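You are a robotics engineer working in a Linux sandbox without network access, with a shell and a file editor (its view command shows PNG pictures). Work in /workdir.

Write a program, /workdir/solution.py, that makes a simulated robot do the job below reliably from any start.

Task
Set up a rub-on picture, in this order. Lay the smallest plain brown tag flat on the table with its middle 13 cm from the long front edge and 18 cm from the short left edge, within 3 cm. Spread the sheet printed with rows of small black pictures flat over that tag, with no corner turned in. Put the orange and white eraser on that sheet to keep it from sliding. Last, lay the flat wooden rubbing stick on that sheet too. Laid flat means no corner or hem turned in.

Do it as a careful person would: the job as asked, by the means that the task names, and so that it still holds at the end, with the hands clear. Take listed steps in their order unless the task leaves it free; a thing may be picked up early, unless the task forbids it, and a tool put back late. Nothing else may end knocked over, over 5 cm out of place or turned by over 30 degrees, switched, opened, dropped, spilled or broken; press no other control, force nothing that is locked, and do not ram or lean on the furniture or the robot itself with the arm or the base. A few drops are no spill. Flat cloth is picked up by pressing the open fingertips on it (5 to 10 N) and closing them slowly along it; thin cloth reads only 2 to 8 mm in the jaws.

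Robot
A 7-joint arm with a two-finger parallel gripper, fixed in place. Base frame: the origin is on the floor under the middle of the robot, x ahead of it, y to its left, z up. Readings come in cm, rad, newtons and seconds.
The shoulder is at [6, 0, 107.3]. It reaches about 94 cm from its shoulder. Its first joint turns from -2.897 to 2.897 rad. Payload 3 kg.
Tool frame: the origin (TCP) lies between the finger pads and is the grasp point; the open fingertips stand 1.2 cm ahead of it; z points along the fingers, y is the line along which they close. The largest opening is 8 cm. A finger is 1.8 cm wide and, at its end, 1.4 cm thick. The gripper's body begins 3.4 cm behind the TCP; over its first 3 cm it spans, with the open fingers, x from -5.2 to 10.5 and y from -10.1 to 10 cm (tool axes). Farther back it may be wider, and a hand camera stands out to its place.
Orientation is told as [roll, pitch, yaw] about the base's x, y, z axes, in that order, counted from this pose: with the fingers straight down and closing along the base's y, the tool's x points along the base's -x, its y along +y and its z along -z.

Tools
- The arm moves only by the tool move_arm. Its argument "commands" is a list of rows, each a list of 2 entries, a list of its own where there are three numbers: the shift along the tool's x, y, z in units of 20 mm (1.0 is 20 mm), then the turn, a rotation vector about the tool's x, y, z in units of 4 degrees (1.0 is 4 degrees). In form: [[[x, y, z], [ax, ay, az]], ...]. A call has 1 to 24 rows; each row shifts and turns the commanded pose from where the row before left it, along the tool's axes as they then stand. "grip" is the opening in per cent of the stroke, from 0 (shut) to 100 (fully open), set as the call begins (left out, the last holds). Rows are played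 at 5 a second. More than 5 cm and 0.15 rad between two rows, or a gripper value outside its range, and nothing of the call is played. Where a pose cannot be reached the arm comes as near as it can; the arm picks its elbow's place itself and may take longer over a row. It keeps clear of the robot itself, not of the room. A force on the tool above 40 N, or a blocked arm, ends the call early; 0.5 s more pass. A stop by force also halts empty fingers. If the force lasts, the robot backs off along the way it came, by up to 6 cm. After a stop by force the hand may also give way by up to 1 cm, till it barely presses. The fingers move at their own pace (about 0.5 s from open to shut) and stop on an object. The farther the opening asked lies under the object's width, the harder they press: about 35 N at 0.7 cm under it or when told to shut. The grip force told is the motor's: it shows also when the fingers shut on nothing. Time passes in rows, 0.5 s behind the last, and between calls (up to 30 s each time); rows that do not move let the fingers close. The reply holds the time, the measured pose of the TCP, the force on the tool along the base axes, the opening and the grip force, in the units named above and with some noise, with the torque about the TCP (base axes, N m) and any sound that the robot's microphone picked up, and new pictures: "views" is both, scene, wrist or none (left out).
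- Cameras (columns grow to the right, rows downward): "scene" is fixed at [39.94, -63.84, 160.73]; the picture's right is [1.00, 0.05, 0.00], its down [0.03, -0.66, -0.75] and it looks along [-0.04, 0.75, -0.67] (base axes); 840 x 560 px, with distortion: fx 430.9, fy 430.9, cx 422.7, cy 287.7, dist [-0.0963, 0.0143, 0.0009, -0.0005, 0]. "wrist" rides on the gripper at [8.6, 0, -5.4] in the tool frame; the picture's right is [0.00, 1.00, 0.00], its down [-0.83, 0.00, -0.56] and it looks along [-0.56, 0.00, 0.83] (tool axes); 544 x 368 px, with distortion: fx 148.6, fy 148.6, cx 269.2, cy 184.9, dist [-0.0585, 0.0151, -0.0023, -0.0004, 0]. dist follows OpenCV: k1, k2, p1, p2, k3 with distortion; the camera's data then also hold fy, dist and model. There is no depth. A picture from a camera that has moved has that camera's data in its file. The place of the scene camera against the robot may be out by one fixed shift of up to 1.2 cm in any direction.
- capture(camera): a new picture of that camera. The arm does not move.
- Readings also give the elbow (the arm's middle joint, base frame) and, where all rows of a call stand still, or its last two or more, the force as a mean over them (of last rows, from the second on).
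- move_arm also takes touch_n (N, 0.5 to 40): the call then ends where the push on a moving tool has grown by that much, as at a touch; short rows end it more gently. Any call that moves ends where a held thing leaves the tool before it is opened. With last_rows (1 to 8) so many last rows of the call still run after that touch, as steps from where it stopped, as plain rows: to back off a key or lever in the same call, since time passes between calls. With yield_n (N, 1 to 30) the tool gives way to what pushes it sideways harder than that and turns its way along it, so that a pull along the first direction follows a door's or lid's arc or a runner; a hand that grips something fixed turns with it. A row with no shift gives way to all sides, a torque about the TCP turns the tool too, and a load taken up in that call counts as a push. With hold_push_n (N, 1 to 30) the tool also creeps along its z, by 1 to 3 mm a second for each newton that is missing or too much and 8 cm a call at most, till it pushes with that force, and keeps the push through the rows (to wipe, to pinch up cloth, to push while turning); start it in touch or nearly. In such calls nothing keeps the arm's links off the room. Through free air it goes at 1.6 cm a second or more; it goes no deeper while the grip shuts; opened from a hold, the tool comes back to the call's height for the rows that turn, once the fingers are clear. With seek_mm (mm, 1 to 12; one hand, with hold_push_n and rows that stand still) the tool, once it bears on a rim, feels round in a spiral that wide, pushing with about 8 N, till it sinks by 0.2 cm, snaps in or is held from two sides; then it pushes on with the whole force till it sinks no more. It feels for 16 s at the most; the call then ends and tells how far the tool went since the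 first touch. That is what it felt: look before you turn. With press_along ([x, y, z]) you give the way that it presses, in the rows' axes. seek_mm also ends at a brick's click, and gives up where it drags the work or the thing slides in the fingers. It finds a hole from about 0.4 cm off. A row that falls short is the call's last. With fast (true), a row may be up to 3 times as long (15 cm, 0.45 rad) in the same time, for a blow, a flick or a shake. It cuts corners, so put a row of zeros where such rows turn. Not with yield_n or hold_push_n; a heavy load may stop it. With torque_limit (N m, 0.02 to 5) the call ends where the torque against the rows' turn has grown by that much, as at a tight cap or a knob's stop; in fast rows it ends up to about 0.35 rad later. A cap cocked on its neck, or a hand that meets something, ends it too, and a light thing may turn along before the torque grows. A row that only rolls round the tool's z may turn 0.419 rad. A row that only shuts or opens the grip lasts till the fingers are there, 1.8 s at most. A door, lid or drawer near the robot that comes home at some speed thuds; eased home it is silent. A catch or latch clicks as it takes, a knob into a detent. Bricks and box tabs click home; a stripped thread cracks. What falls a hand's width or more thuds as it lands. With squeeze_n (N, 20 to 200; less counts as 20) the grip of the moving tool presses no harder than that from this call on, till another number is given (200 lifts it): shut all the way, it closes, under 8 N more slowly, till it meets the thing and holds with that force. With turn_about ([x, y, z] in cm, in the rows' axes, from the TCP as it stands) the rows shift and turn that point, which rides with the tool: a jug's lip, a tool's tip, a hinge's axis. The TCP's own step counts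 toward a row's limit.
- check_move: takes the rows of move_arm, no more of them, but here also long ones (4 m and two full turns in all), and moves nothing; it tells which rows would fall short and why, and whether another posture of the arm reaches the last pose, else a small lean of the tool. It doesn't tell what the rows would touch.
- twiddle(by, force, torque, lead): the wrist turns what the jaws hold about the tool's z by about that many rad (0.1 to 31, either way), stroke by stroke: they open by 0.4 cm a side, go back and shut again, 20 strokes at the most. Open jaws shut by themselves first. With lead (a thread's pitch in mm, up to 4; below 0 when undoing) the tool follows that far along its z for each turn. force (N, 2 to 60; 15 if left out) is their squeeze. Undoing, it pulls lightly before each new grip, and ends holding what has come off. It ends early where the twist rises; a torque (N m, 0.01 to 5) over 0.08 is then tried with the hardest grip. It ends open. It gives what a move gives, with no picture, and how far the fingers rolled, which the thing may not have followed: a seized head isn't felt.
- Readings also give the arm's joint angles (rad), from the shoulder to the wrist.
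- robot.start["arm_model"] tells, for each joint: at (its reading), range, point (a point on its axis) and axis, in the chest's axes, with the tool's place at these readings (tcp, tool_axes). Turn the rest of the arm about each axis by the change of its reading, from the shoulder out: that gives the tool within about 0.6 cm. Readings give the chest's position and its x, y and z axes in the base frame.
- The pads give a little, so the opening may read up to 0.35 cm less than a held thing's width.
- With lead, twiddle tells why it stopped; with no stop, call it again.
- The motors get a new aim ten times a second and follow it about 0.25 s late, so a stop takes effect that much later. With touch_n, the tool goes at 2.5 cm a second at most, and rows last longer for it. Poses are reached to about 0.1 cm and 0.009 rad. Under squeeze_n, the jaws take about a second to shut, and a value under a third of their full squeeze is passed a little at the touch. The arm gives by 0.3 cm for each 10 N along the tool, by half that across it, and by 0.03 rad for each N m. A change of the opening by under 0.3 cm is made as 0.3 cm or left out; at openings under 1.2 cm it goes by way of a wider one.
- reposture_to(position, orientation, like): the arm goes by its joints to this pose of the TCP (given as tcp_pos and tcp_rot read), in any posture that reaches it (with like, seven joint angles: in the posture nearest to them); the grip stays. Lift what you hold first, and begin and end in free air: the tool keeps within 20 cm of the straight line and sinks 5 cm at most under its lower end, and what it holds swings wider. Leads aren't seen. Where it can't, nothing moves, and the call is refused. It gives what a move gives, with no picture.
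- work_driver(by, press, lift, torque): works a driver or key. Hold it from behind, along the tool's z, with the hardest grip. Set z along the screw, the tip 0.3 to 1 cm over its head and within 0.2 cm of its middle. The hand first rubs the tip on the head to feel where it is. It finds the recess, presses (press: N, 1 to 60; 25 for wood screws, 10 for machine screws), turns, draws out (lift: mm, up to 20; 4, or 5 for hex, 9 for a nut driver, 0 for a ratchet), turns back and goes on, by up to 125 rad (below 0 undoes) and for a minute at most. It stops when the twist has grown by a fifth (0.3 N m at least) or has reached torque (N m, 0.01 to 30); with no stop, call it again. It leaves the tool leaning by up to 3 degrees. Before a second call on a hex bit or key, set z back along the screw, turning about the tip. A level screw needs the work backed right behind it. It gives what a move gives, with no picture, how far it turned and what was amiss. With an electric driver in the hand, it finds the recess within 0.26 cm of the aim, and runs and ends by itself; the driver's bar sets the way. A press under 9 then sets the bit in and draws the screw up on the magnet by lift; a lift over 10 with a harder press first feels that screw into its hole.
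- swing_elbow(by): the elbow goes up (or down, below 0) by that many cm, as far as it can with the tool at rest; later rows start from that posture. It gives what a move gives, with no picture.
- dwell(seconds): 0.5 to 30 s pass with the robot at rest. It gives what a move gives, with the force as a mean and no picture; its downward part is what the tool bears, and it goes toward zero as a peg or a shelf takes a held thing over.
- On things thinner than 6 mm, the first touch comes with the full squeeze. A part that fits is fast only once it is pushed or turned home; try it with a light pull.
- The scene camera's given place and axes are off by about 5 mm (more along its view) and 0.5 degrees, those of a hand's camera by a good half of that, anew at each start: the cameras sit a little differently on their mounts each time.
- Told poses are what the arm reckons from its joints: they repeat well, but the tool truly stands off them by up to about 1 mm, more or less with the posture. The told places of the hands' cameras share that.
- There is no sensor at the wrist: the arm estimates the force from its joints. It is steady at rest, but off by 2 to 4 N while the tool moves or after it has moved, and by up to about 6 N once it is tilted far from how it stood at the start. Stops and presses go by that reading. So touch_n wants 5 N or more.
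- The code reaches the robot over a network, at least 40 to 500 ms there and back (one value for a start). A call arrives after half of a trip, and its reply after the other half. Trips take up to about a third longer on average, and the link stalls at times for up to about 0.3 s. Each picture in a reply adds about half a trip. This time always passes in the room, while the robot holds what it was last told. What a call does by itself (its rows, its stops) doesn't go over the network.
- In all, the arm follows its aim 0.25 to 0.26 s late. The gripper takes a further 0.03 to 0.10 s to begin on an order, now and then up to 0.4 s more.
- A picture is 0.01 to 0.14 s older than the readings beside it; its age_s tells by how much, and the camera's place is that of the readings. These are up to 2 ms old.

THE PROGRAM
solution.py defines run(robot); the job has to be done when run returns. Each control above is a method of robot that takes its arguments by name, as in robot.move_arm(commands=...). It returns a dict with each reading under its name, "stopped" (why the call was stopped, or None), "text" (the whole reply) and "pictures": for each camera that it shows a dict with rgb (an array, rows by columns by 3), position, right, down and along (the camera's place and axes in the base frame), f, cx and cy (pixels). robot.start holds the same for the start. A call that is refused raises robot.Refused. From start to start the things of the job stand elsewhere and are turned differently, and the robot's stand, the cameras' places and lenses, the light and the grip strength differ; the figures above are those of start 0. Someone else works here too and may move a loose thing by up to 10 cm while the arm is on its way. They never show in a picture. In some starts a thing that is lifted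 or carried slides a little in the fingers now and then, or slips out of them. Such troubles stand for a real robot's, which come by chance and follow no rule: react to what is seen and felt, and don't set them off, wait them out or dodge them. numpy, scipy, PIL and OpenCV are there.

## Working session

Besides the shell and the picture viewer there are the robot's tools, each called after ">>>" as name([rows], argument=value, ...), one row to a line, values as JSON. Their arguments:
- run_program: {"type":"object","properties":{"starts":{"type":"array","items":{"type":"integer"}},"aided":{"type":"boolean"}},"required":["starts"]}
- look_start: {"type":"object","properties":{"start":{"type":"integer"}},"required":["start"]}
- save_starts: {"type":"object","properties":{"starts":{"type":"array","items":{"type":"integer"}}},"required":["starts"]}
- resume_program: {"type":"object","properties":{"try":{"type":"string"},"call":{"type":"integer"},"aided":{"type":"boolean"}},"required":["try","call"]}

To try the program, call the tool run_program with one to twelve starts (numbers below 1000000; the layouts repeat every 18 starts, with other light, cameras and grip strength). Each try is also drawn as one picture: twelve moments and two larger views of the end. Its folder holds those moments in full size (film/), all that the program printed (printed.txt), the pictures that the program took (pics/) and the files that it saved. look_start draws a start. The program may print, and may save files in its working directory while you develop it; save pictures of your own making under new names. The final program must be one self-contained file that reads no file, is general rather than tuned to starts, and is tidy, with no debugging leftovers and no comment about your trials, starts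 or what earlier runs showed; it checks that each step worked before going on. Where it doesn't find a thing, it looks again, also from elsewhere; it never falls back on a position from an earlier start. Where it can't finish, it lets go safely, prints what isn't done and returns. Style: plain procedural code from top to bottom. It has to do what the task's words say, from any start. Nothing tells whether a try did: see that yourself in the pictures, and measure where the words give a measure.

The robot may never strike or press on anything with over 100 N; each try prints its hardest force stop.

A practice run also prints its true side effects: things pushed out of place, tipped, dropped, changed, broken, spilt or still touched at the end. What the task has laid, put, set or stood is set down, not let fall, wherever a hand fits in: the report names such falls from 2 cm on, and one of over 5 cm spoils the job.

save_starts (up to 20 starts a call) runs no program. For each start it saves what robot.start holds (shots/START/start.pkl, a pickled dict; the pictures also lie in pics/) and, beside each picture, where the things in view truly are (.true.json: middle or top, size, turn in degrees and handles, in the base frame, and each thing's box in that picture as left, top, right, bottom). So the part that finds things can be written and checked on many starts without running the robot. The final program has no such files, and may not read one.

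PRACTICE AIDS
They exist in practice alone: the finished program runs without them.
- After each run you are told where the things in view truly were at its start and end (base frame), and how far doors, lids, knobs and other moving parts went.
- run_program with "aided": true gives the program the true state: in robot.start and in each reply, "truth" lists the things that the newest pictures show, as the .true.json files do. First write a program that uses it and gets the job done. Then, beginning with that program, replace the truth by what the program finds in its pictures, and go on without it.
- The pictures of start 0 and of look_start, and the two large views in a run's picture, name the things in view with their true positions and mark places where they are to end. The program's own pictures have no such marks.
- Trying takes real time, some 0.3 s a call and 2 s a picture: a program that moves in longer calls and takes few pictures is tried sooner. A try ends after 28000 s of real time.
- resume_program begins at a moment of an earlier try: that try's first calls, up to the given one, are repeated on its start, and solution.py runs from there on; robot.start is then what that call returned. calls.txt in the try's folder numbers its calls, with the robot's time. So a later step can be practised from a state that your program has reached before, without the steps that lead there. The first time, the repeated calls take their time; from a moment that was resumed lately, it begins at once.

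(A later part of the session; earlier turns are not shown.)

>>> run_program(starts=[3,4,6,7,8,11,13,16], aided=true)

```text
start 3: the program ran to its end; ended at 333 s after 154 calls; force stops 0; side effects: none; picture: runs/014_start3/film.png
truly, at the start (base frame, cm): small tag middle [41.2, 81.1, 90.1], turned -45.0 degrees; near left table corner top [14.1, 52.3, 90.0], turned -45.0 degrees; rub-on transfer sheet middle [36.1, 36.1, 90.0], its own corners [[24.6, 30.3, 90.1], [37.7, 23.3, 90.0], [47.5, 41.9, 90.0], [34.5, 48.8, 90.1]], 100% lying open; eraser middle [52.9, 54.6, 90.6], turned -176.0 degrees; wooden rubbing stick middle [50.9, 25.5, 93.1], turned -45.0 degrees; sanding block middle [50.9, 25.5, 91.5], turned 45.0 degrees; cotton rag middle [38.1, 60.7, 90.1], its own corners [[27.3, 63.7, 90.1], [42.2, 50.5, 90.1], [42.6, 50.8, 90.3], [27.6, 63.7, 90.3]], 53% lying open; white backing paper middle [63.3, 51.7, 90.0], its own corners [[50.6, 49.7, 90.0], [60.9, 39.1, 90.0], [76.0, 53.8, 90.0], [65.6, 64.4, 90.0]], 100% lying open; sponge middle [51.3, 66.8, 91.6]; mister button middle [22.3, 76.7, 103.4], slid to -0.0 (shut 0.0, open 0.7)
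truly, at the end (base frame, cm): small tag middle [14.5, 52.2, 90.1], turned -135.0 degrees; near left table corner top [14.1, 52.3, 90.0], turned -45.0 degrees; rub-on transfer sheet middle [14.7, 51.8, 90.2], its own corners [[2.1, 49.8, 90.0], [12.4, 39.2, 90.0], [27.4, 53.9, 90.0], [17.0, 64.5, 90.0]], 100% lying open; eraser middle [12.9, 53.6, 90.9], turned -136.0 degrees; wooden rubbing stick middle [17.0, 49.5, 90.4], turned 44.0 degrees; mister button middle [22.3, 76.7, 103.4], slid to -0.0 (shut 0.0, open 0.7); cotton rag middle [38.1, 60.7, 90.1], its own corners [[27.3, 63.7, 90.1], [42.2, 50.5, 90.1], [42.6, 50.8, 90.2], [27.6, 63.7, 90.3]], 53% lying open; water mister middle [22.3, 76.7, 96.0], turned -45.0 degrees
truly, parts that move: mister button slides from 0 (shut) to 7 (open) mm: -0 at the start, -0 to -0 on the way, -0 at the end
mishap: the tag has moved
mishap: a move was stopped: stopped in row 10: the held thing left the tool; the commanded pose is now the measured one
Done.

start 4: the program ran to its end; ended at 326 s after 158 calls; force stops 0; side effects: none; picture: runs/014_start4/film.png
truly, at the start (base frame, cm): small tag middle [41.0, 76.0, 90.1], turned -45.0 degrees; near left table corner top [21.2, 52.3, 90.0], turned -45.0 degrees; rub-on transfer sheet middle [43.1, 36.1, 90.0], its own corners [[31.7, 30.3, 90.1], [44.7, 23.3, 90.0], [54.6, 41.9, 90.0], [41.5, 48.8, 90.1]], 100% lying open; eraser middle [41.4, 54.0, 90.6], turned -49.0 degrees; wooden rubbing stick middle [58.0, 25.5, 93.1], turned -45.0 degrees; cotton rag middle [45.1, 60.7, 90.1], its own corners [[34.4, 63.8, 90.1], [49.3, 50.6, 90.1], [49.7, 50.8, 90.3], [34.7, 63.7, 90.3]], 53% lying open; mister button middle [29.3, 76.7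, 103.4], slid to -0.0 (shut 0.0, open 0.7); water mister middle [29.3, 76.7, 96.0], turned -45.0 degrees; sanding block middle [58.0, 25.5, 91.5], turned 45.0 degrees; sponge middle [58.3, 66.8, 91.6]
truly, at the end (base frame, cm): small tag middle [20.5, 52.4, 90.1], turned -131.0 degrees; near left table corner top [21.2, 52.3, 90.0], turned -45.0 degrees; rub-on transfer sheet middle [20.0, 52.7, 90.2], its own corners [[7.6, 49.6, 90.0], [18.8, 39.9, 90.0], [32.5, 55.9, 90.0], [21.3, 65.5, 90.0]], 100% lying open; eraser middle [18.8, 53.7, 90.9], turned -131.0 degrees; wooden rubbing stick middle [22.6, 50.5, 90.4], turned -131.0 degrees; mister button middle [29.3, 76.7, 103.4], slid to -0.0 (shut 0.0, open 0.7); cotton rag middle [45.1, 60.7, 90.1], its own corners [[34.4, 63.8, 90.1], [49.3, 50.6, 90.1], [49.7, 50.8, 90.3], [34.7, 63.7, 90.3]], 53% lying open; water mister middle [29.3, 76.7, 96.0], turned -45.0 degrees
truly, parts that move: mister button slides from 0 (shut) to 7 (open) mm: -0 at the start, -0 to -0 on the way, -0 at the end
mishap: a move was stopped: stopped in row 24: the held thing left the tool; the commanded pose is now the measured one
Done.

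start 6: the program ran to its end; ended at 326 s after 144 calls; force stops 0; side effects: none; picture: runs/014_start6/film.png
truly, at the start (base frame, cm): small tag middle [32.9, 69.8, 90.1], turned -45.0 degrees; near left table corner top [21.2, 52.3, 90.0], turned -45.0 degrees; rub-on transfer sheet middle [43.1, 36.1, 90.0], its own corners [[31.7, 30.3, 90.1], [44.7, 23.3, 90.0], [54.6, 41.9, 90.0], [41.5, 48.8, 90.1]], 100% lying open; eraser middle [65.0, 41.6, 90.6], turned -164.0 degrees; wooden rubbing stick middle [58.0, 25.5, 93.1], turned -45.0 degrees; sanding block middle [58.0, 25.5, 91.5], turned 45.0 degrees
truly, at the end (base frame, cm): small tag middle [21.3, 52.5, 90.1], turned -134.0 degrees; near left table corner top [21.2, 52.3, 90.0], turned -45.0 degrees; rub-on transfer sheet middle [21.5, 52.2, 90.2], its own corners [[8.9, 50.1, 90.0], [19.3, 39.6, 90.0], [34.2, 54.4, 90.0], [23.7, 64.9, 90.0]], 99% lying open; eraser middle [19.7, 54.0, 90.9], turned -135.0 degrees; wooden rubbing stick middle [23.8, 50.0, 90.4], turned 45.0 degrees; cotton rag middle [45.2, 60.7, 90.1], its own corners [[34.4, 63.7, 90.1], [49.3, 50.5, 90.1], [49.7, 50.8, 90.3], [34.7, 63.7, 90.3]], 53% lying open; water mister middle [29.3, 76.7, 96.0], turned -45.0 degrees
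truly, parts that move: mister button slides from 0 (shut) to 7 (open) mm: -0 at the start, -0 to -0 on the way, -0 at the end
Done.

start 7: the program ran to its end; ended at 306 s after 151 calls; force stops 0; side effects: none; picture: runs/014_start7/film.png
truly, at the start (base frame, cm): small tag middle [38.9, 79.8, 90.1], turned -45.0 degrees; near left table corner top [14.1, 52.3, 90.0], turned -45.0 degrees; rub-on transfer sheet middle [36.0, 36.1, 90.0], its own corners [[24.6, 30.3, 90.1], [37.7, 23.3, 90.0], [47.5, 41.9, 90.0], [34.4, 48.8, 90.1]], 100% lying open; eraser middle [29.5, 48.0, 90.6], turned 64.0 degrees; wooden rubbing stick middle [50.9, 25.5, 93.1], turned -45.0 degrees; mister button middle [22.2, 76.7, 103.4], slid to -0.0 (shut 0.0, open 0.7); water mister middle [22.2, 76.7, 96.0], turned -45.0 degrees; cotton rag middle [38.1, 60.7, 90.1], its own corners [[27.3, 63.8, 90.1], [42.2, 50.6, 90.1], [42.6, 50.8, 90.3], [27.6, 63.7, 90.3]], 53% lying open
truly, at the end (base frame, cm): small tag middle [14.2, 52.4, 90.1], turned -135.0 degrees; near left table corner top [14.1, 52.3, 90.0], turned -45.0 degrees; rub-on transfer sheet middle [15.1, 51.7, 90.2], its own corners [[2.5, 49.6, 90.0], [12.8, 39.1, 90.0], [27.8, 53.8, 90.0], [17.4, 64.3, 90.0]], 100% lying open; eraser middle [12.9, 54.5, 90.9], turned 45.0 degrees; wooden rubbing stick middle [17.3, 49.3, 90.4], turned 45.0 degrees; cotton rag middle [38.1, 60.7, 90.1], its own corners [[27.3, 63.8, 90.1], [42.2, 50.6, 90.1], [42.6, 50.8, 90.3], [27.6, 63.7, 90.3]], 53% lying open; water mister middle [22.2, 76.7, 96.0], turned -45.0 degrees
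truly, parts that move: mister button slides from 0 (shut) to 7 (open) mm: -0 at the start, -0 to -0 on the way, -0 at the end
Done.

start 8: the program ran to its end; ended at 328 s after 144 calls; force stops 0; side effects: none; picture: runs/014_start8/film.png
truly, at the start (base frame, cm): small tag middle [23.5, 66.5, 90.1], turned -45.0 degrees; near left table corner top [14.1, 52.3, 90.0], turned -45.0 degrees; rub-on transfer sheet middle [36.1, 36.1, 90.0], its own corners [[24.6, 30.3, 90.1], [37.7, 23.3, 90.0], [47.5, 41.9, 90.0], [34.5, 48.8, 90.1]], 100% lying open; eraser middle [61.4, 62.5, 90.6], turned 163.0 degrees; wooden rubbing stick middle [50.9, 25.5, 93.1], turned -45.0 degrees; mister button middle [22.3, 76.7, 103.4], slid to -0.0 (shut 0.0, open 0.7); cotton rag middle [38.1, 60.7, 90.1], its own corners [[27.3, 63.7, 90.1], [42.2, 50.5, 90.1], [42.6, 50.8, 90.3], [27.6, 63.7, 90.3]], 53% lying open; water mister middle [22.3, 76.7, 96.0], turned -45.0 degrees; sanding block middle [50.9, 25.5, 91.5], turned 45.0 degrees
truly, at the end (base frame, cm): small tag middle [14.5, 52.7, 90.1], turned -134.0 degrees; near left table corner top [14.1, 52.3, 90.0], turned -45.0 degrees; rub-on transfer sheet middle [14.9, 52.2, 90.2], its own corners [[2.2, 49.8, 90.0], [12.9, 39.5, 90.0], [27.5, 54.5, 90.0], [16.9, 64.9, 90.0]], 100% lying open; eraser middle [12.7, 54.5, 90.9], turned -135.0 degrees; wooden rubbing stick middle [17.3, 49.9, 90.4], turned -134.0 degrees; mister button middle [22.3, 76.7, 103.4], slid to -0.0 (shut 0.0, open 0.7); cotton rag middle [38.1, 60.7, 90.1], its own corners [[27.3, 63.7, 90.1], [42.2, 50.5, 90.1], [42.6, 50.8, 90.3], [27.6, 63.7, 90.3]], 53% lying open; water mister middle [22.3, 76.7, 96.0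], turned -45.0 degrees
truly, parts that move: mister button slides from 0 (shut) to 7 (open) mm: -0 at the start, -0 to -0 on the way, -0 at the end
mishap: the tag slipped out
mishap: a move was stopped: stopped in row 13: the held thing left the tool; the commanded pose is now the measured one
Done.

start 11: the program ran to its end; ended at 439 s after 219 calls; force stops 0; side effects: none; picture: runs/014_start11/film.png
truly, at the start (base frame, cm): small tag middle [38.9, 82.1, 90.1], turned -45.0 degrees; near left table corner top [17.7, 55.9, 90.0], turned -45.0 degrees; rub-on transfer sheet middle [39.6, 39.6, 90.0], its own corners [[28.1, 33.8, 90.1], [41.2, 26.9, 90.0], [51.0, 45.4, 90.0], [38.0, 52.4, 90.1]], 100% lying open; eraser middle [67.3, 43.9, 90.6], turned 121.0 degrees; wooden rubbing stick middle [54.4, 29.0, 93.1], turned -45.0 degrees
truly, at the end (base frame, cm): small tag middle [18.0, 55.9, 90.1], turned -135.0 degrees; near left table corner top [17.7, 55.9, 90.0], turned -45.0 degrees; rub-on transfer sheet middle [18.2, 55.7, 90.2], its own corners [[5.6, 53.3, 90.0], [16.3, 43.1, 90.0], [30.8, 58.2, 90.0], [20.2, 68.4, 90.0]], 100% lying open; eraser middle [16.5, 57.5, 90.9], turned 46.0 degrees; wooden rubbing stick middle [20.6, 53.6, 90.4], turned -134.0 degrees; cotton rag middle [41.6, 64.2, 90.1], its own corners [[30.8, 67.3, 90.1], [45.7, 54.1, 90.1], [46.2, 54.4, 90.3], [31.1, 67.3, 90.3]], 53% lying open; water mister middle [25.8, 80.3, 96.0], turned -45.0 degrees
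truly, parts that move: mister button slides from 0 (shut) to 7 (open) mm: -0 at the start, -0 to -0 on the way, -0 at the end
mishap: a move was stopped: stopped in row 9: the held thing left the tool; the commanded pose is now the measured one
mishap: a move was stopped: stopped in row 9: the held thing left the tool; the commanded pose is now the measured one
mishap: the hand came down on something
mishap: a move was stopped: stopped in row 7: the held thing left the tool; the commanded pose is now the measured one
mishap: a move was stopped: stopped in row 24: the held thing left the tool; the commanded pose is now the measured one
mishap: a move was stopped: stopped in row 8: the held thing left the tool; the commanded pose is now the measured one
Done.

start 13: the program ran to its end; ended at 366 s after 177 calls; force stops 0; side effects: none; picture: runs/014_start13/film.png
truly, at the start (base frame, cm): small tag middle [18.2, 61.0, 90.1], turned -45.0 degrees; near left table corner top [14.1, 45.3, 90.0], turned -45.0 degrees; rub-on transfer sheet middle [36.1, 29.0, 90.0], its own corners [[24.6, 23.2, 90.1], [37.7, 16.2, 90.0], [47.5, 34.8, 90.0], [34.5, 41.7, 90.1]], 100% lying open; eraser middle [66.0, 34.9, 90.6], turned 129.0 degrees; wooden rubbing stick middle [50.9, 18.4, 93.1], turned -45.0 degrees; sanding block middle [50.9, 18.4, 91.5], turned 45.0 degrees; white backing paper middle [63.3, 44.7, 90.0], its own corners [[50.6, 42.6, 90.0], [60.9, 32.0, 90.0], [76.0, 46.7, 90.0], [65.6, 57.3, 90.0]], 100% lying open; cotton rag middle [38.1, 53.6, 90.1], its own corners [[27.3, 56.7, 90.1], [42.2, 43.5, 90.1], [42.6, 43.7, 90.3], [27.6, 56.6, 90.3]], 53% lying open
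truly, at the end (base frame, cm): small tag middle [14.3, 45.4, 90.1], turned -135.0 degrees; near left table corner top [14.1, 45.3, 90.0], turned -45.0 degrees; rub-on transfer sheet middle [14.9, 45.3, 90.2], its own corners [[2.3, 42.9, 90.0], [12.9, 32.6, 90.0], [27.5, 47.7, 90.0], [16.9, 58.0, 90.0]], 100% lying open; eraser middle [13.2, 47.5, 90.9], turned 46.0 degrees; wooden rubbing stick middle [17.3, 43.0, 90.4], turned 46.0 degrees; mister button middle [22.3, 69.6, 103.4], slid to -0.0 (shut 0.0, open 0.7); cotton rag middle [38.1, 53.6, 90.1], its own corners [[27.3, 56.7, 90.1], [42.2, 43.5, 90.1], [42.6, 43.7, 90.3], [27.6, 56.6, 90.3]], 53% lying open; water mister middle [22.3, 69.6, 96.0], turned -45.0 degrees
truly, parts that move: mister button slides from 0 (shut) to 7 (open) mm: -0 at the start, -0 to -0 on the way, -0 at the end
mishap: a move was stopped: stopped in row 12: the held thing left the tool; the commanded pose is now the measured one
mishap: a move was stopped: stopped in row 11: the held thing left the tool; the commanded pose is now the measured one
Done.

start 16: the program ran to its end; ended at 307 s after 151 calls; force stops 0; side effects: none; picture: runs/014_start16/film.png
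truly, at the start (base frame, cm): small tag middle [42.1, 85.1, 90.1], turned -45.0 degrees; near left table corner top [14.1, 52.3, 90.0], turned -45.0 degrees; rub-on transfer sheet middle [36.1, 36.1, 90.0], its own corners [[24.6, 30.3, 90.1], [37.7, 23.3, 90.0], [47.5, 41.9, 90.0], [34.5, 48.8, 90.1]], 100% lying open; eraser middle [28.6, 52.4, 90.6], turned 75.0 degrees; wooden rubbing stick middle [50.9, 25.5, 93.1], turned -45.0 degrees; sanding block middle [50.9, 25.5, 91.5], turned 45.0 degrees
truly, at the end (base frame, cm): small tag middle [14.5, 52.1, 90.1], turned -134.0 degrees; near left table corner top [14.1, 52.3, 90.0], turned -45.0 degrees; rub-on transfer sheet middle [14.2, 52.4, 90.2], its own corners [[1.5, 50.2, 90.0], [12.0, 39.7, 90.0], [26.8, 54.6, 90.0], [16.4, 65.0, 90.0]], 100% lying open; eraser middle [13.3, 53.9, 90.9], turned 45.0 degrees; wooden rubbing stick middle [16.5, 49.8, 90.4], turned 45.0 degrees; cotton rag middle [38.1, 60.7, 90.1], its own corners [[27.3, 63.7, 90.1], [42.2, 50.5, 90.1], [42.6, 50.8, 90.3], [27.6, 63.7, 90.3]], 53% lying open; water mister middle [22.3, 76.7, 96.0], turned -45.0 degrees
truly, parts that move: mister button slides from 0 (shut) to 7 (open) mm: -0 at the start, -0 to -0 on the way, -0 at the end
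Done.
```

```bash
cd /workdir; for s in 3 4 6 7 8 11 13 16; do echo "== $s"; grep -B1 "PLAN\|SHEET\|MISHAP" runs/014_start$s/log.txt | grep "PLAN\|SHEET\|MISHAP\|note<" | sed 's/a move was stopped: stopped in//; s/; the commanded.*//; s/q1.*//; s/ square / /; s/covered//' | cut -c1-120; done
```

```text
== 3
PLAN tag carry c4.6 off[-1.7  0.   1.5] skew0 h1.4 to (18.0 13.0 0) drag None
MISHAP the tag has moved
PLAN tag carry c3.2 off[-2.8  0.   1.3] skew0 h1.4 to (18.0 13.0 0) drag None
SHEET overlap -14.16 aside 3.72 False  False
SHEET overlap -1.39 aside 0.32 True  False
SHEET overlap 1.60 aside -0.01 True  True
SHEET overlap 5.85 aside 0.33 True  True
SHEET overlap 12.15 aside -0.13 True  True
PLAN eraser carry c1.0 off[0.  0.  1.2] skew0 h1.4 to (15.9 12.9 -90) drag None
PLAN stick carry c0.0 off[0.  0.  1.2] skew0 h4.2 to (21.7 12.9 89) drag None
  #132 note<move t277.8 p[50.94, 11.02, 2.5] yaw0 tilt1 F[-2.0, -0.5, 0.8] w0.00/27 
MISHAP  row 10: the held thing left the tool
PLAN stick carry c2.9 off[-1.5  0.   1.2] skew0 h1.4 to (21.7 12.9 89) drag None
== 4
PLAN tag carry None drag (13.9 30.8 90)
PLAN tag carry c3.1 off[-3.5  0.   1.2] skew0 h1.4 to (18.0 13.0 0) drag None
  #50 note<move t99.9 p[14.62, 16.98, 2.66] yaw180 tilt0 F[0.4, 0.4, 1.6] w4.99/0 
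MISHAP  row 24: the held thing left the tool
PLAN tag carry c0.2 off[-0.3  0.   1.2] skew0 h1.4 to (18.0 13.0 0) drag None
SHEET overlap -14.06 aside 4.08 False  False
SHEET overlap -1.55 aside 0.18 True  False
SHEET overlap 1.40 aside 0.02 True  True
SHEET overlap 5.00 aside -0.14 True  True
SHEET overlap 12.15 aside -0.13 True  True
PLAN eraser carry c1.0 off[ 0.  -0.   1.2] skew0 h1.4 to (15.0 12.4 -86) drag None
PLAN stick carry c0.0 off[0.  0.  1.2] skew0 h4.2 to (19.8 12.8 94) drag None
== 6
PLAN tag carry c14.8 off[-3.   0.   1.4] skew0 h1.4 to (18.0 13.0 0) drag (13.7 28.5 90)
PLAN tag carry c1.2 off[-2.   0.   1.2] skew0 h1.4 to (18.0 13.0 0) drag None
SHEET overlap -14.53 aside 3.73 False  False
SHEET overlap -1.38 aside 0.08 True  False
SHEET overlap 1.61 aside -0.28 True  True
SHEET overlap 5.94 aside 0.09 True  True
SHEET overlap 12.19 aside 0.05 True  True
PLAN eraser carry c1.0 off[0.  0.  1.2] skew0 h1.4 to (15.4 13.1 -90) drag None
PLAN stick carry c0.0 off[0.  0.  1.2] skew0 h4.2 to (21.3 13.1 -90) drag None
== 7
PLAN tag carry c4.0 off[-0.   0.   1.5] skew0 h1.4 to (18.0 13.0 0) drag None
SHEET overlap -14.40 aside 4.16 False  False
PLAN eraser carry c0.0 off[0.  0.  1.2] skew0 h1.4 to (14.0 30.0 90) drag None
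SHEET overlap -14.53 aside 3.91 False  False
SHEET overlap -1.47 aside 0.11 True  False
SHEET overlap 1.33 aside -0.15 True  True
SHEET overlap 6.11 aside 0.16 True  True
SHEET overlap 12.41 aside 0.12 True  True
PLAN eraser carry c1.7 off[0.  0.  1.2] skew15 h1.4 to (15.4 13.3 90) drag None
PLAN stick carry c0.0 off[0.  0.  1.2] skew0 h4.2 to (22.3 13.1 -90) drag None
== 8
PLAN tag carry c1.2 off[-2.   0.   1.2] skew0 h1.4 to (18.0 13.0 0) drag None
  #38 note<move t81.8 p[16.0, 13.0, 2.56] yaw180 tilt0 F[-1.8, -1.7, 0.0] w5.30/0 
MISHAP the tag slipped out
SHEET overlap -14.07 aside 3.48 False  False
SHEET overlap -1.57 aside 0.12 True  False
SHEET overlap 1.18 aside -0.11 True  True
SHEET overlap 5.79 aside 0.25 True  True
SHEET overlap 12.39 aside -0.09 True  True
PLAN eraser carry c6.4 off[ 0.7 -0.   1.4] skew15 h1.4 to (15.3 13.2 -89) drag None
PLAN stick carry c0.0 off[0.  0.  1.2] skew0 h4.2 to (21.7 13.4 91) drag None
  #123 note<move t279.0 p[29.5, 13.06, 2.53] yaw91 tilt1 F[-0.9, -3.0, 0.6] w0.00/21 
MISHAP  row 13: the held thing left the tool
PLAN stick carry c0.0 off[0.  0.  1.2] skew0 h1.4 to (21.7 13.3 91) drag None
== 11
PLAN tag carry None drag (13.2 31.5 90)
PLAN tag carry c5.7 off[-3.   0.   1.4] skew0 h1.4 to (18.0 13.0 0) drag None
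  #50 note<move t101.1 p[16.07, 18.48, 2.78] yaw257 tilt17 F[1.3, -1.0, 0.1] w4.96/0 
MISHAP  row 9: the held thing left the tool
PLAN tag carry c0.2 off[-0.3  0.   1.2] skew0 h1.4 to (18.0 13.0 0) drag None
SHEET overlap -14.33 aside 3.75 False  False
SHEET overlap -1.51 aside 0.30 True  False
SHEET overlap 1.60 aside -0.04 True  True
SHEET overlap 6.04 aside 0.09 True  True
SHEET overlap 12.23 aside 0.12 True  True
PLAN eraser carry c0.7 off[-1.2  0.   1.2] skew0 h1.4 to (15.7 13.2 91) drag None
  #131 note<move t261.5 p[61.58, 38.63, 2.61] yaw116 tilt0 F[0.3, -0.4, 0.2] w1.36/0 
MISHAP  row 9: the held thing left the tool
PLAN eraser carry c1.0 off[0.  0.  1.2] skew0 h1.4 to (15.7 13.2 91) drag None
  #149 note<move t300.2 p[15.68, 13.31, 2.27] yaw91 tilt0 F[0.6, -0.2, -0.5] w2.08/21 
MISHAP the hand came down on something
PLAN stick carry c0.0 off[0.  0.  1.2] skew0 h4.2 to (21.4 13.3 91) drag None
  #168 note<move t334.7 p[55.8, 11.52, 2.7] yaw180 tilt0 F[1.6, -0.5, -0.9] w0.00/33 
MISHAP  row 7: the held thing left the tool
PLAN stick carry c8.0 off[1.2 0.  1.5] skew0 h4.2 to (21.4 13.3 91) drag None
  #183 note<move t365.3 p[47.21, 14.73, 2.86] yaw91 tilt27 F[0.6, 0.8, -1.6] w0.00/32 
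MISHAP  row 24: the held thing left the tool
PLAN stick carry c0.0 off[0.  0.  1.2] skew0 h1.4 to (21.4 13.3 91) drag None
  #198 note<move t395.3 p[35.64, 13.41, 2.64] yaw91 tilt0 F[1.4, 0.4, -2.1] w0.00/33 
MISHAP  row 8: the held thing left the tool
PLAN stick carry c0.0 off[0.  0.  1.2] skew0 h1.4 to (21.4 13.3 91) drag None
== 13
PLAN tag carry c1.2 off[-2.   0.   1.2] skew0 h1.4 to (18.0 13.0 45) drag None
PLAN tag carry c0.2 off[-0.3  0.   1.2] skew0 h1.4 to (18.0 13.0 0) drag None
SHEET overlap -14.41 aside 3.82 False  False
SHEET overlap -1.57 aside 0.21 True  False
SHEET overlap 1.65 aside -0.08 True  True
SHEET overlap 6.00 aside 0.06 True  True
SHEET overlap 12.25 aside 0.31 True  True
PLAN eraser carry c1.4 off[0.  0.  1.2] skew0 h1.4 to (15.4 13.5 91) drag None
PLAN stick carry c0.0 off[0.  0.  1.2] skew0 h4.2 to (21.3 13.6 91) drag None
  #140 note<move t284.2 p[50.67, 11.03, 2.63] yaw13 tilt0 F[1.7, -1.3, 1.0] w0.00/21 
MISHAP  row 12: the held thing left the tool
PLAN stick carry c0.0 off[0.  0.  1.2] skew0 h1.4 to (21.3 13.6 91) drag None
  #155 note<move t317.7 p[50.38, 11.22, 2.59] yaw52 tilt0 F[0.1, -2.1, 0.5] w0.00/19 
MISHAP  row 11: the held thing left the tool
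PLAN stick carry c0.0 off[0.  0.  1.2] skew0 h1.4 to (21.3 13.6 91) drag None
== 16
PLAN tag carry c6.7 off[-3.5 -0.   1.5] skew0 h1.4 to (18.0 13.0 0) drag None
SHEET overlap -13.92 aside 3.58 False  False
PLAN eraser carry c0.0 off[0.  0.  1.2] skew0 h1.4 to (14.0 30.0 90) drag None
SHEET overlap -13.88 aside 3.70 False  False
SHEET overlap -1.59 aside 0.17 True  False
SHEET overlap 1.42 aside -0.42 True  True
SHEET overlap 6.03 aside 0.24 True  True
SHEET overlap 12.29 aside -0.01 True  True
PLAN eraser carry c1.7 off[0.  0.  1.2] skew15 h1.4 to (15.9 13.1 90) drag None
PLAN stick carry c0.0 off[0.  0.  1.2] skew0 h4.2 to (21.0 12.9 90) drag None
```

```bash
cd /workdir; python - <<'E'
import cv2,glob,numpy as np
ims=[]
for s in (6,4,11,16):
    f=sorted(glob.glob(f'runs/014_start{s}/pics/*_wrist.png'))[-1];im=cv2.imread(f)
    ims.append(cv2.resize(im[60:290,150:400],None,fx=2,fy=2,interpolation=cv2.INTER_CUBIC))
cv2.imwrite('dev/m.png',np.vstack([np.hstack(ims[:2]),np.hstack(ims[2:])]))
E
for s in 3 4 6 7 8 11 13 16; do tail -4 runs/014_start$s/log.txt | grep "see" | cut -c1-70; done; grep -B12 -A3 "came down" runs/014_start11/log.txt | cut -c1-150
```

```text
    see sheet (18.5 12.9 90) b0.0 s0.99 truth (18.4 12.9 90)
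    see tag (23.9 12.9 -90) b0.0 s0.26 truth (18.0 13.0 0)
    see eraser (15.9 12.9 -93) b0.0 s0.91 truth (15.9 12.8 -91)
    see stick (21.8 13.0 89) b0.0 s0.82 truth (21.7 12.9 89)
    see sheet (16.5 12.5 94) b0.0 s0.95 truth (16.5 12.6 94)
    see tag (21.0 14.7 19) b0.0 s0.18 truth (17.0 12.7 4)
    see eraser (15.1 12.3 -88) b0.0 s0.85 truth (14.9 12.4 -86)
    see stick (19.9 12.8 94) b0.0 s0.64 truth (19.8 12.8 -86)
    see sheet (18.0 13.1 90) b0.0 s0.97 truth (18.0 12.9 90)
    see tag (23.0 13.8 90) b0.0 s0.27 truth (17.7 12.9 1)
    see eraser (15.5 12.9 -92) b0.0 s0.86 truth (15.5 12.9 -90)
    see stick (21.3 13.1 89) b0.0 s0.73 truth (21.2 12.9 90)
    see sheet (19.0 13.2 90) b0.0 s0.99 truth (19.0 13.2 90)
    see tag (12.1 16.2 0) b0.0 s0.17 truth (17.8 13.0 0)
    see eraser (15.5 13.5 93) b0.0 s0.85 truth (15.4 13.5 90)
    see stick (22.2 13.1 89) b0.0 s0.74 truth (22.2 13.0 90)
    see sheet (18.3 13.3 91) b0.0 s1.02 truth (18.4 13.3 91)
    see tag (23.8 14.0 90) b0.0 s0.26 truth (17.7 13.4 1)
    see eraser (15.3 13.3 -92) b0.0 s0.87 truth (15.2 13.4 -90)
    see stick (21.7 13.5 91) b0.0 s0.84 truth (21.7 13.4 -89)
    see sheet (18.1 13.2 91) b0.0 s0.92 truth (18.2 13.1 91)
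    see tag (23.6 13.7 90) b0.0 s0.20 truth (17.9 13.0 0)
    see eraser (15.7 13.4 94) b0.0 s0.87 truth (15.7 13.1 91)
    see stick (21.5 13.5 92) b0.0 s0.73 truth (21.4 13.3 -89)
    see sheet (18.1 13.5 91) b0.0 s1.01 truth (18.1 13.4 91)
    see tag (11.8 16.2 -0) b0.0 s0.18 truth (17.6 13.0 0)
    see eraser (15.4 13.9 94) b0.0 s0.94 truth (15.3 13.8 91)
    see stick (21.4 13.5 91) b0.0 s0.88 truth (21.4 13.5 91)
    see sheet (17.7 12.9 90) b0.0 s0.90 truth (17.5 12.9 90)
    see tag (23.3 13.1 -90) b0.0 s0.23 truth (17.9 12.9 1)
    see eraser (16.1 13.5 94) b0.0 s0.88 truth (15.8 13.3 90)
    see stick (21.2 12.9 90) b0.0 s0.76 truth (21.0 12.7 90)
  #139 note<move t278.9 p[61.12, 39.67, 4.0] yaw132 tilt0 F[0.0, -0.4, -0.6] w4.40/0 q1 0.60 q7 -0.87  
  #140 note<rest t279.6 p[61.13, 39.68, 4.02] yaw132 tilt0 F[-0.2, -0.2, 0.0] w4.40/0 q1 0.60 q7 -0.87  
    see eraser (61.1 39.6 129) b0.0 s0.71 truth (61.3 39.6 131)
  #141 note<move t280.7 p[61.14, 39.64, 3.14] yaw129 tilt0 F[0.0, 0.0, -0.7] w4.40/0 q1 0.61 q7 -0.83  
  #142 note<move t283.5 p[61.14, 39.69, 1.46] yaw129 tilt0 F[1.0, -1.3, -0.4] w4.40/0 q1 0.60 q7 -0.83 stopped in row 11: the force on the tool change
  #143 note<move t284.3 p[61.18, 39.7, 1.74] yaw130 tilt0 F[0.8, -0.8, -1.7] w4.40/0 q1 0.60 q7 -0.85  
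  #144 note<rest t287.3 p[61.2, 39.7, 1.76] yaw130 tilt0 F[0.8, -0.7, -1.6] w2.12/17 q1 0.60 q7 -0.85  
  #145 note<move t288.5 p[61.16, 39.67, 3.19] yaw129 tilt0 F[1.5, -0.2, -0.8] w2.12/17 q1 0.60 q7 -0.84  
  #146 note<move t293.9 p[38.26, 17.36, 2.7] yaw91 tilt0 F[0.3, -0.3, -0.8] w2.12/16 q1 0.94 q7 0.19  
  #147 note<move t297.4 p[15.69, 13.28, 2.68] yaw91 tilt0 F[0.8, 0.2, -2.0] w2.08/20 q1 1.24 q7 0.63  
  #148 note<move t298.8 p[15.7, 13.3, 2.32] yaw91 tilt0 F[-0.3, -0.3, -1.2] w2.08/20 q1 1.24 q7 0.63 stopped in row 4: the force on the tool changed b
  #149 note<move t300.2 p[15.68, 13.31, 2.27] yaw91 tilt0 F[0.6, -0.2, -0.5] w2.08/21 q1 1.24 q7 0.63 stopped in row 4: the force on the tool changed 
MISHAP the hand came down on something
  #150 note<move t301.4 p[15.66, 13.33, 2.27] yaw91 tilt0 F[1.0, 0.0, -0.2] w2.08/20 q1 1.24 q7 0.63 stopped in row 3: the force on the tool changed b
  #151 note<move t302.2 p[15.7, 13.28, 2.35] yaw91 tilt0 F[2.1, 0.3, -1.4] w2.08/20 q1 1.24 q7 0.63  
  #152 note<rest t303.4 p[15.71, 13.27, 2.35] yaw91 tilt0 F[2.2, -0.5, -1.2] w3.80/0 q1 1.24 q7 0.63  
```

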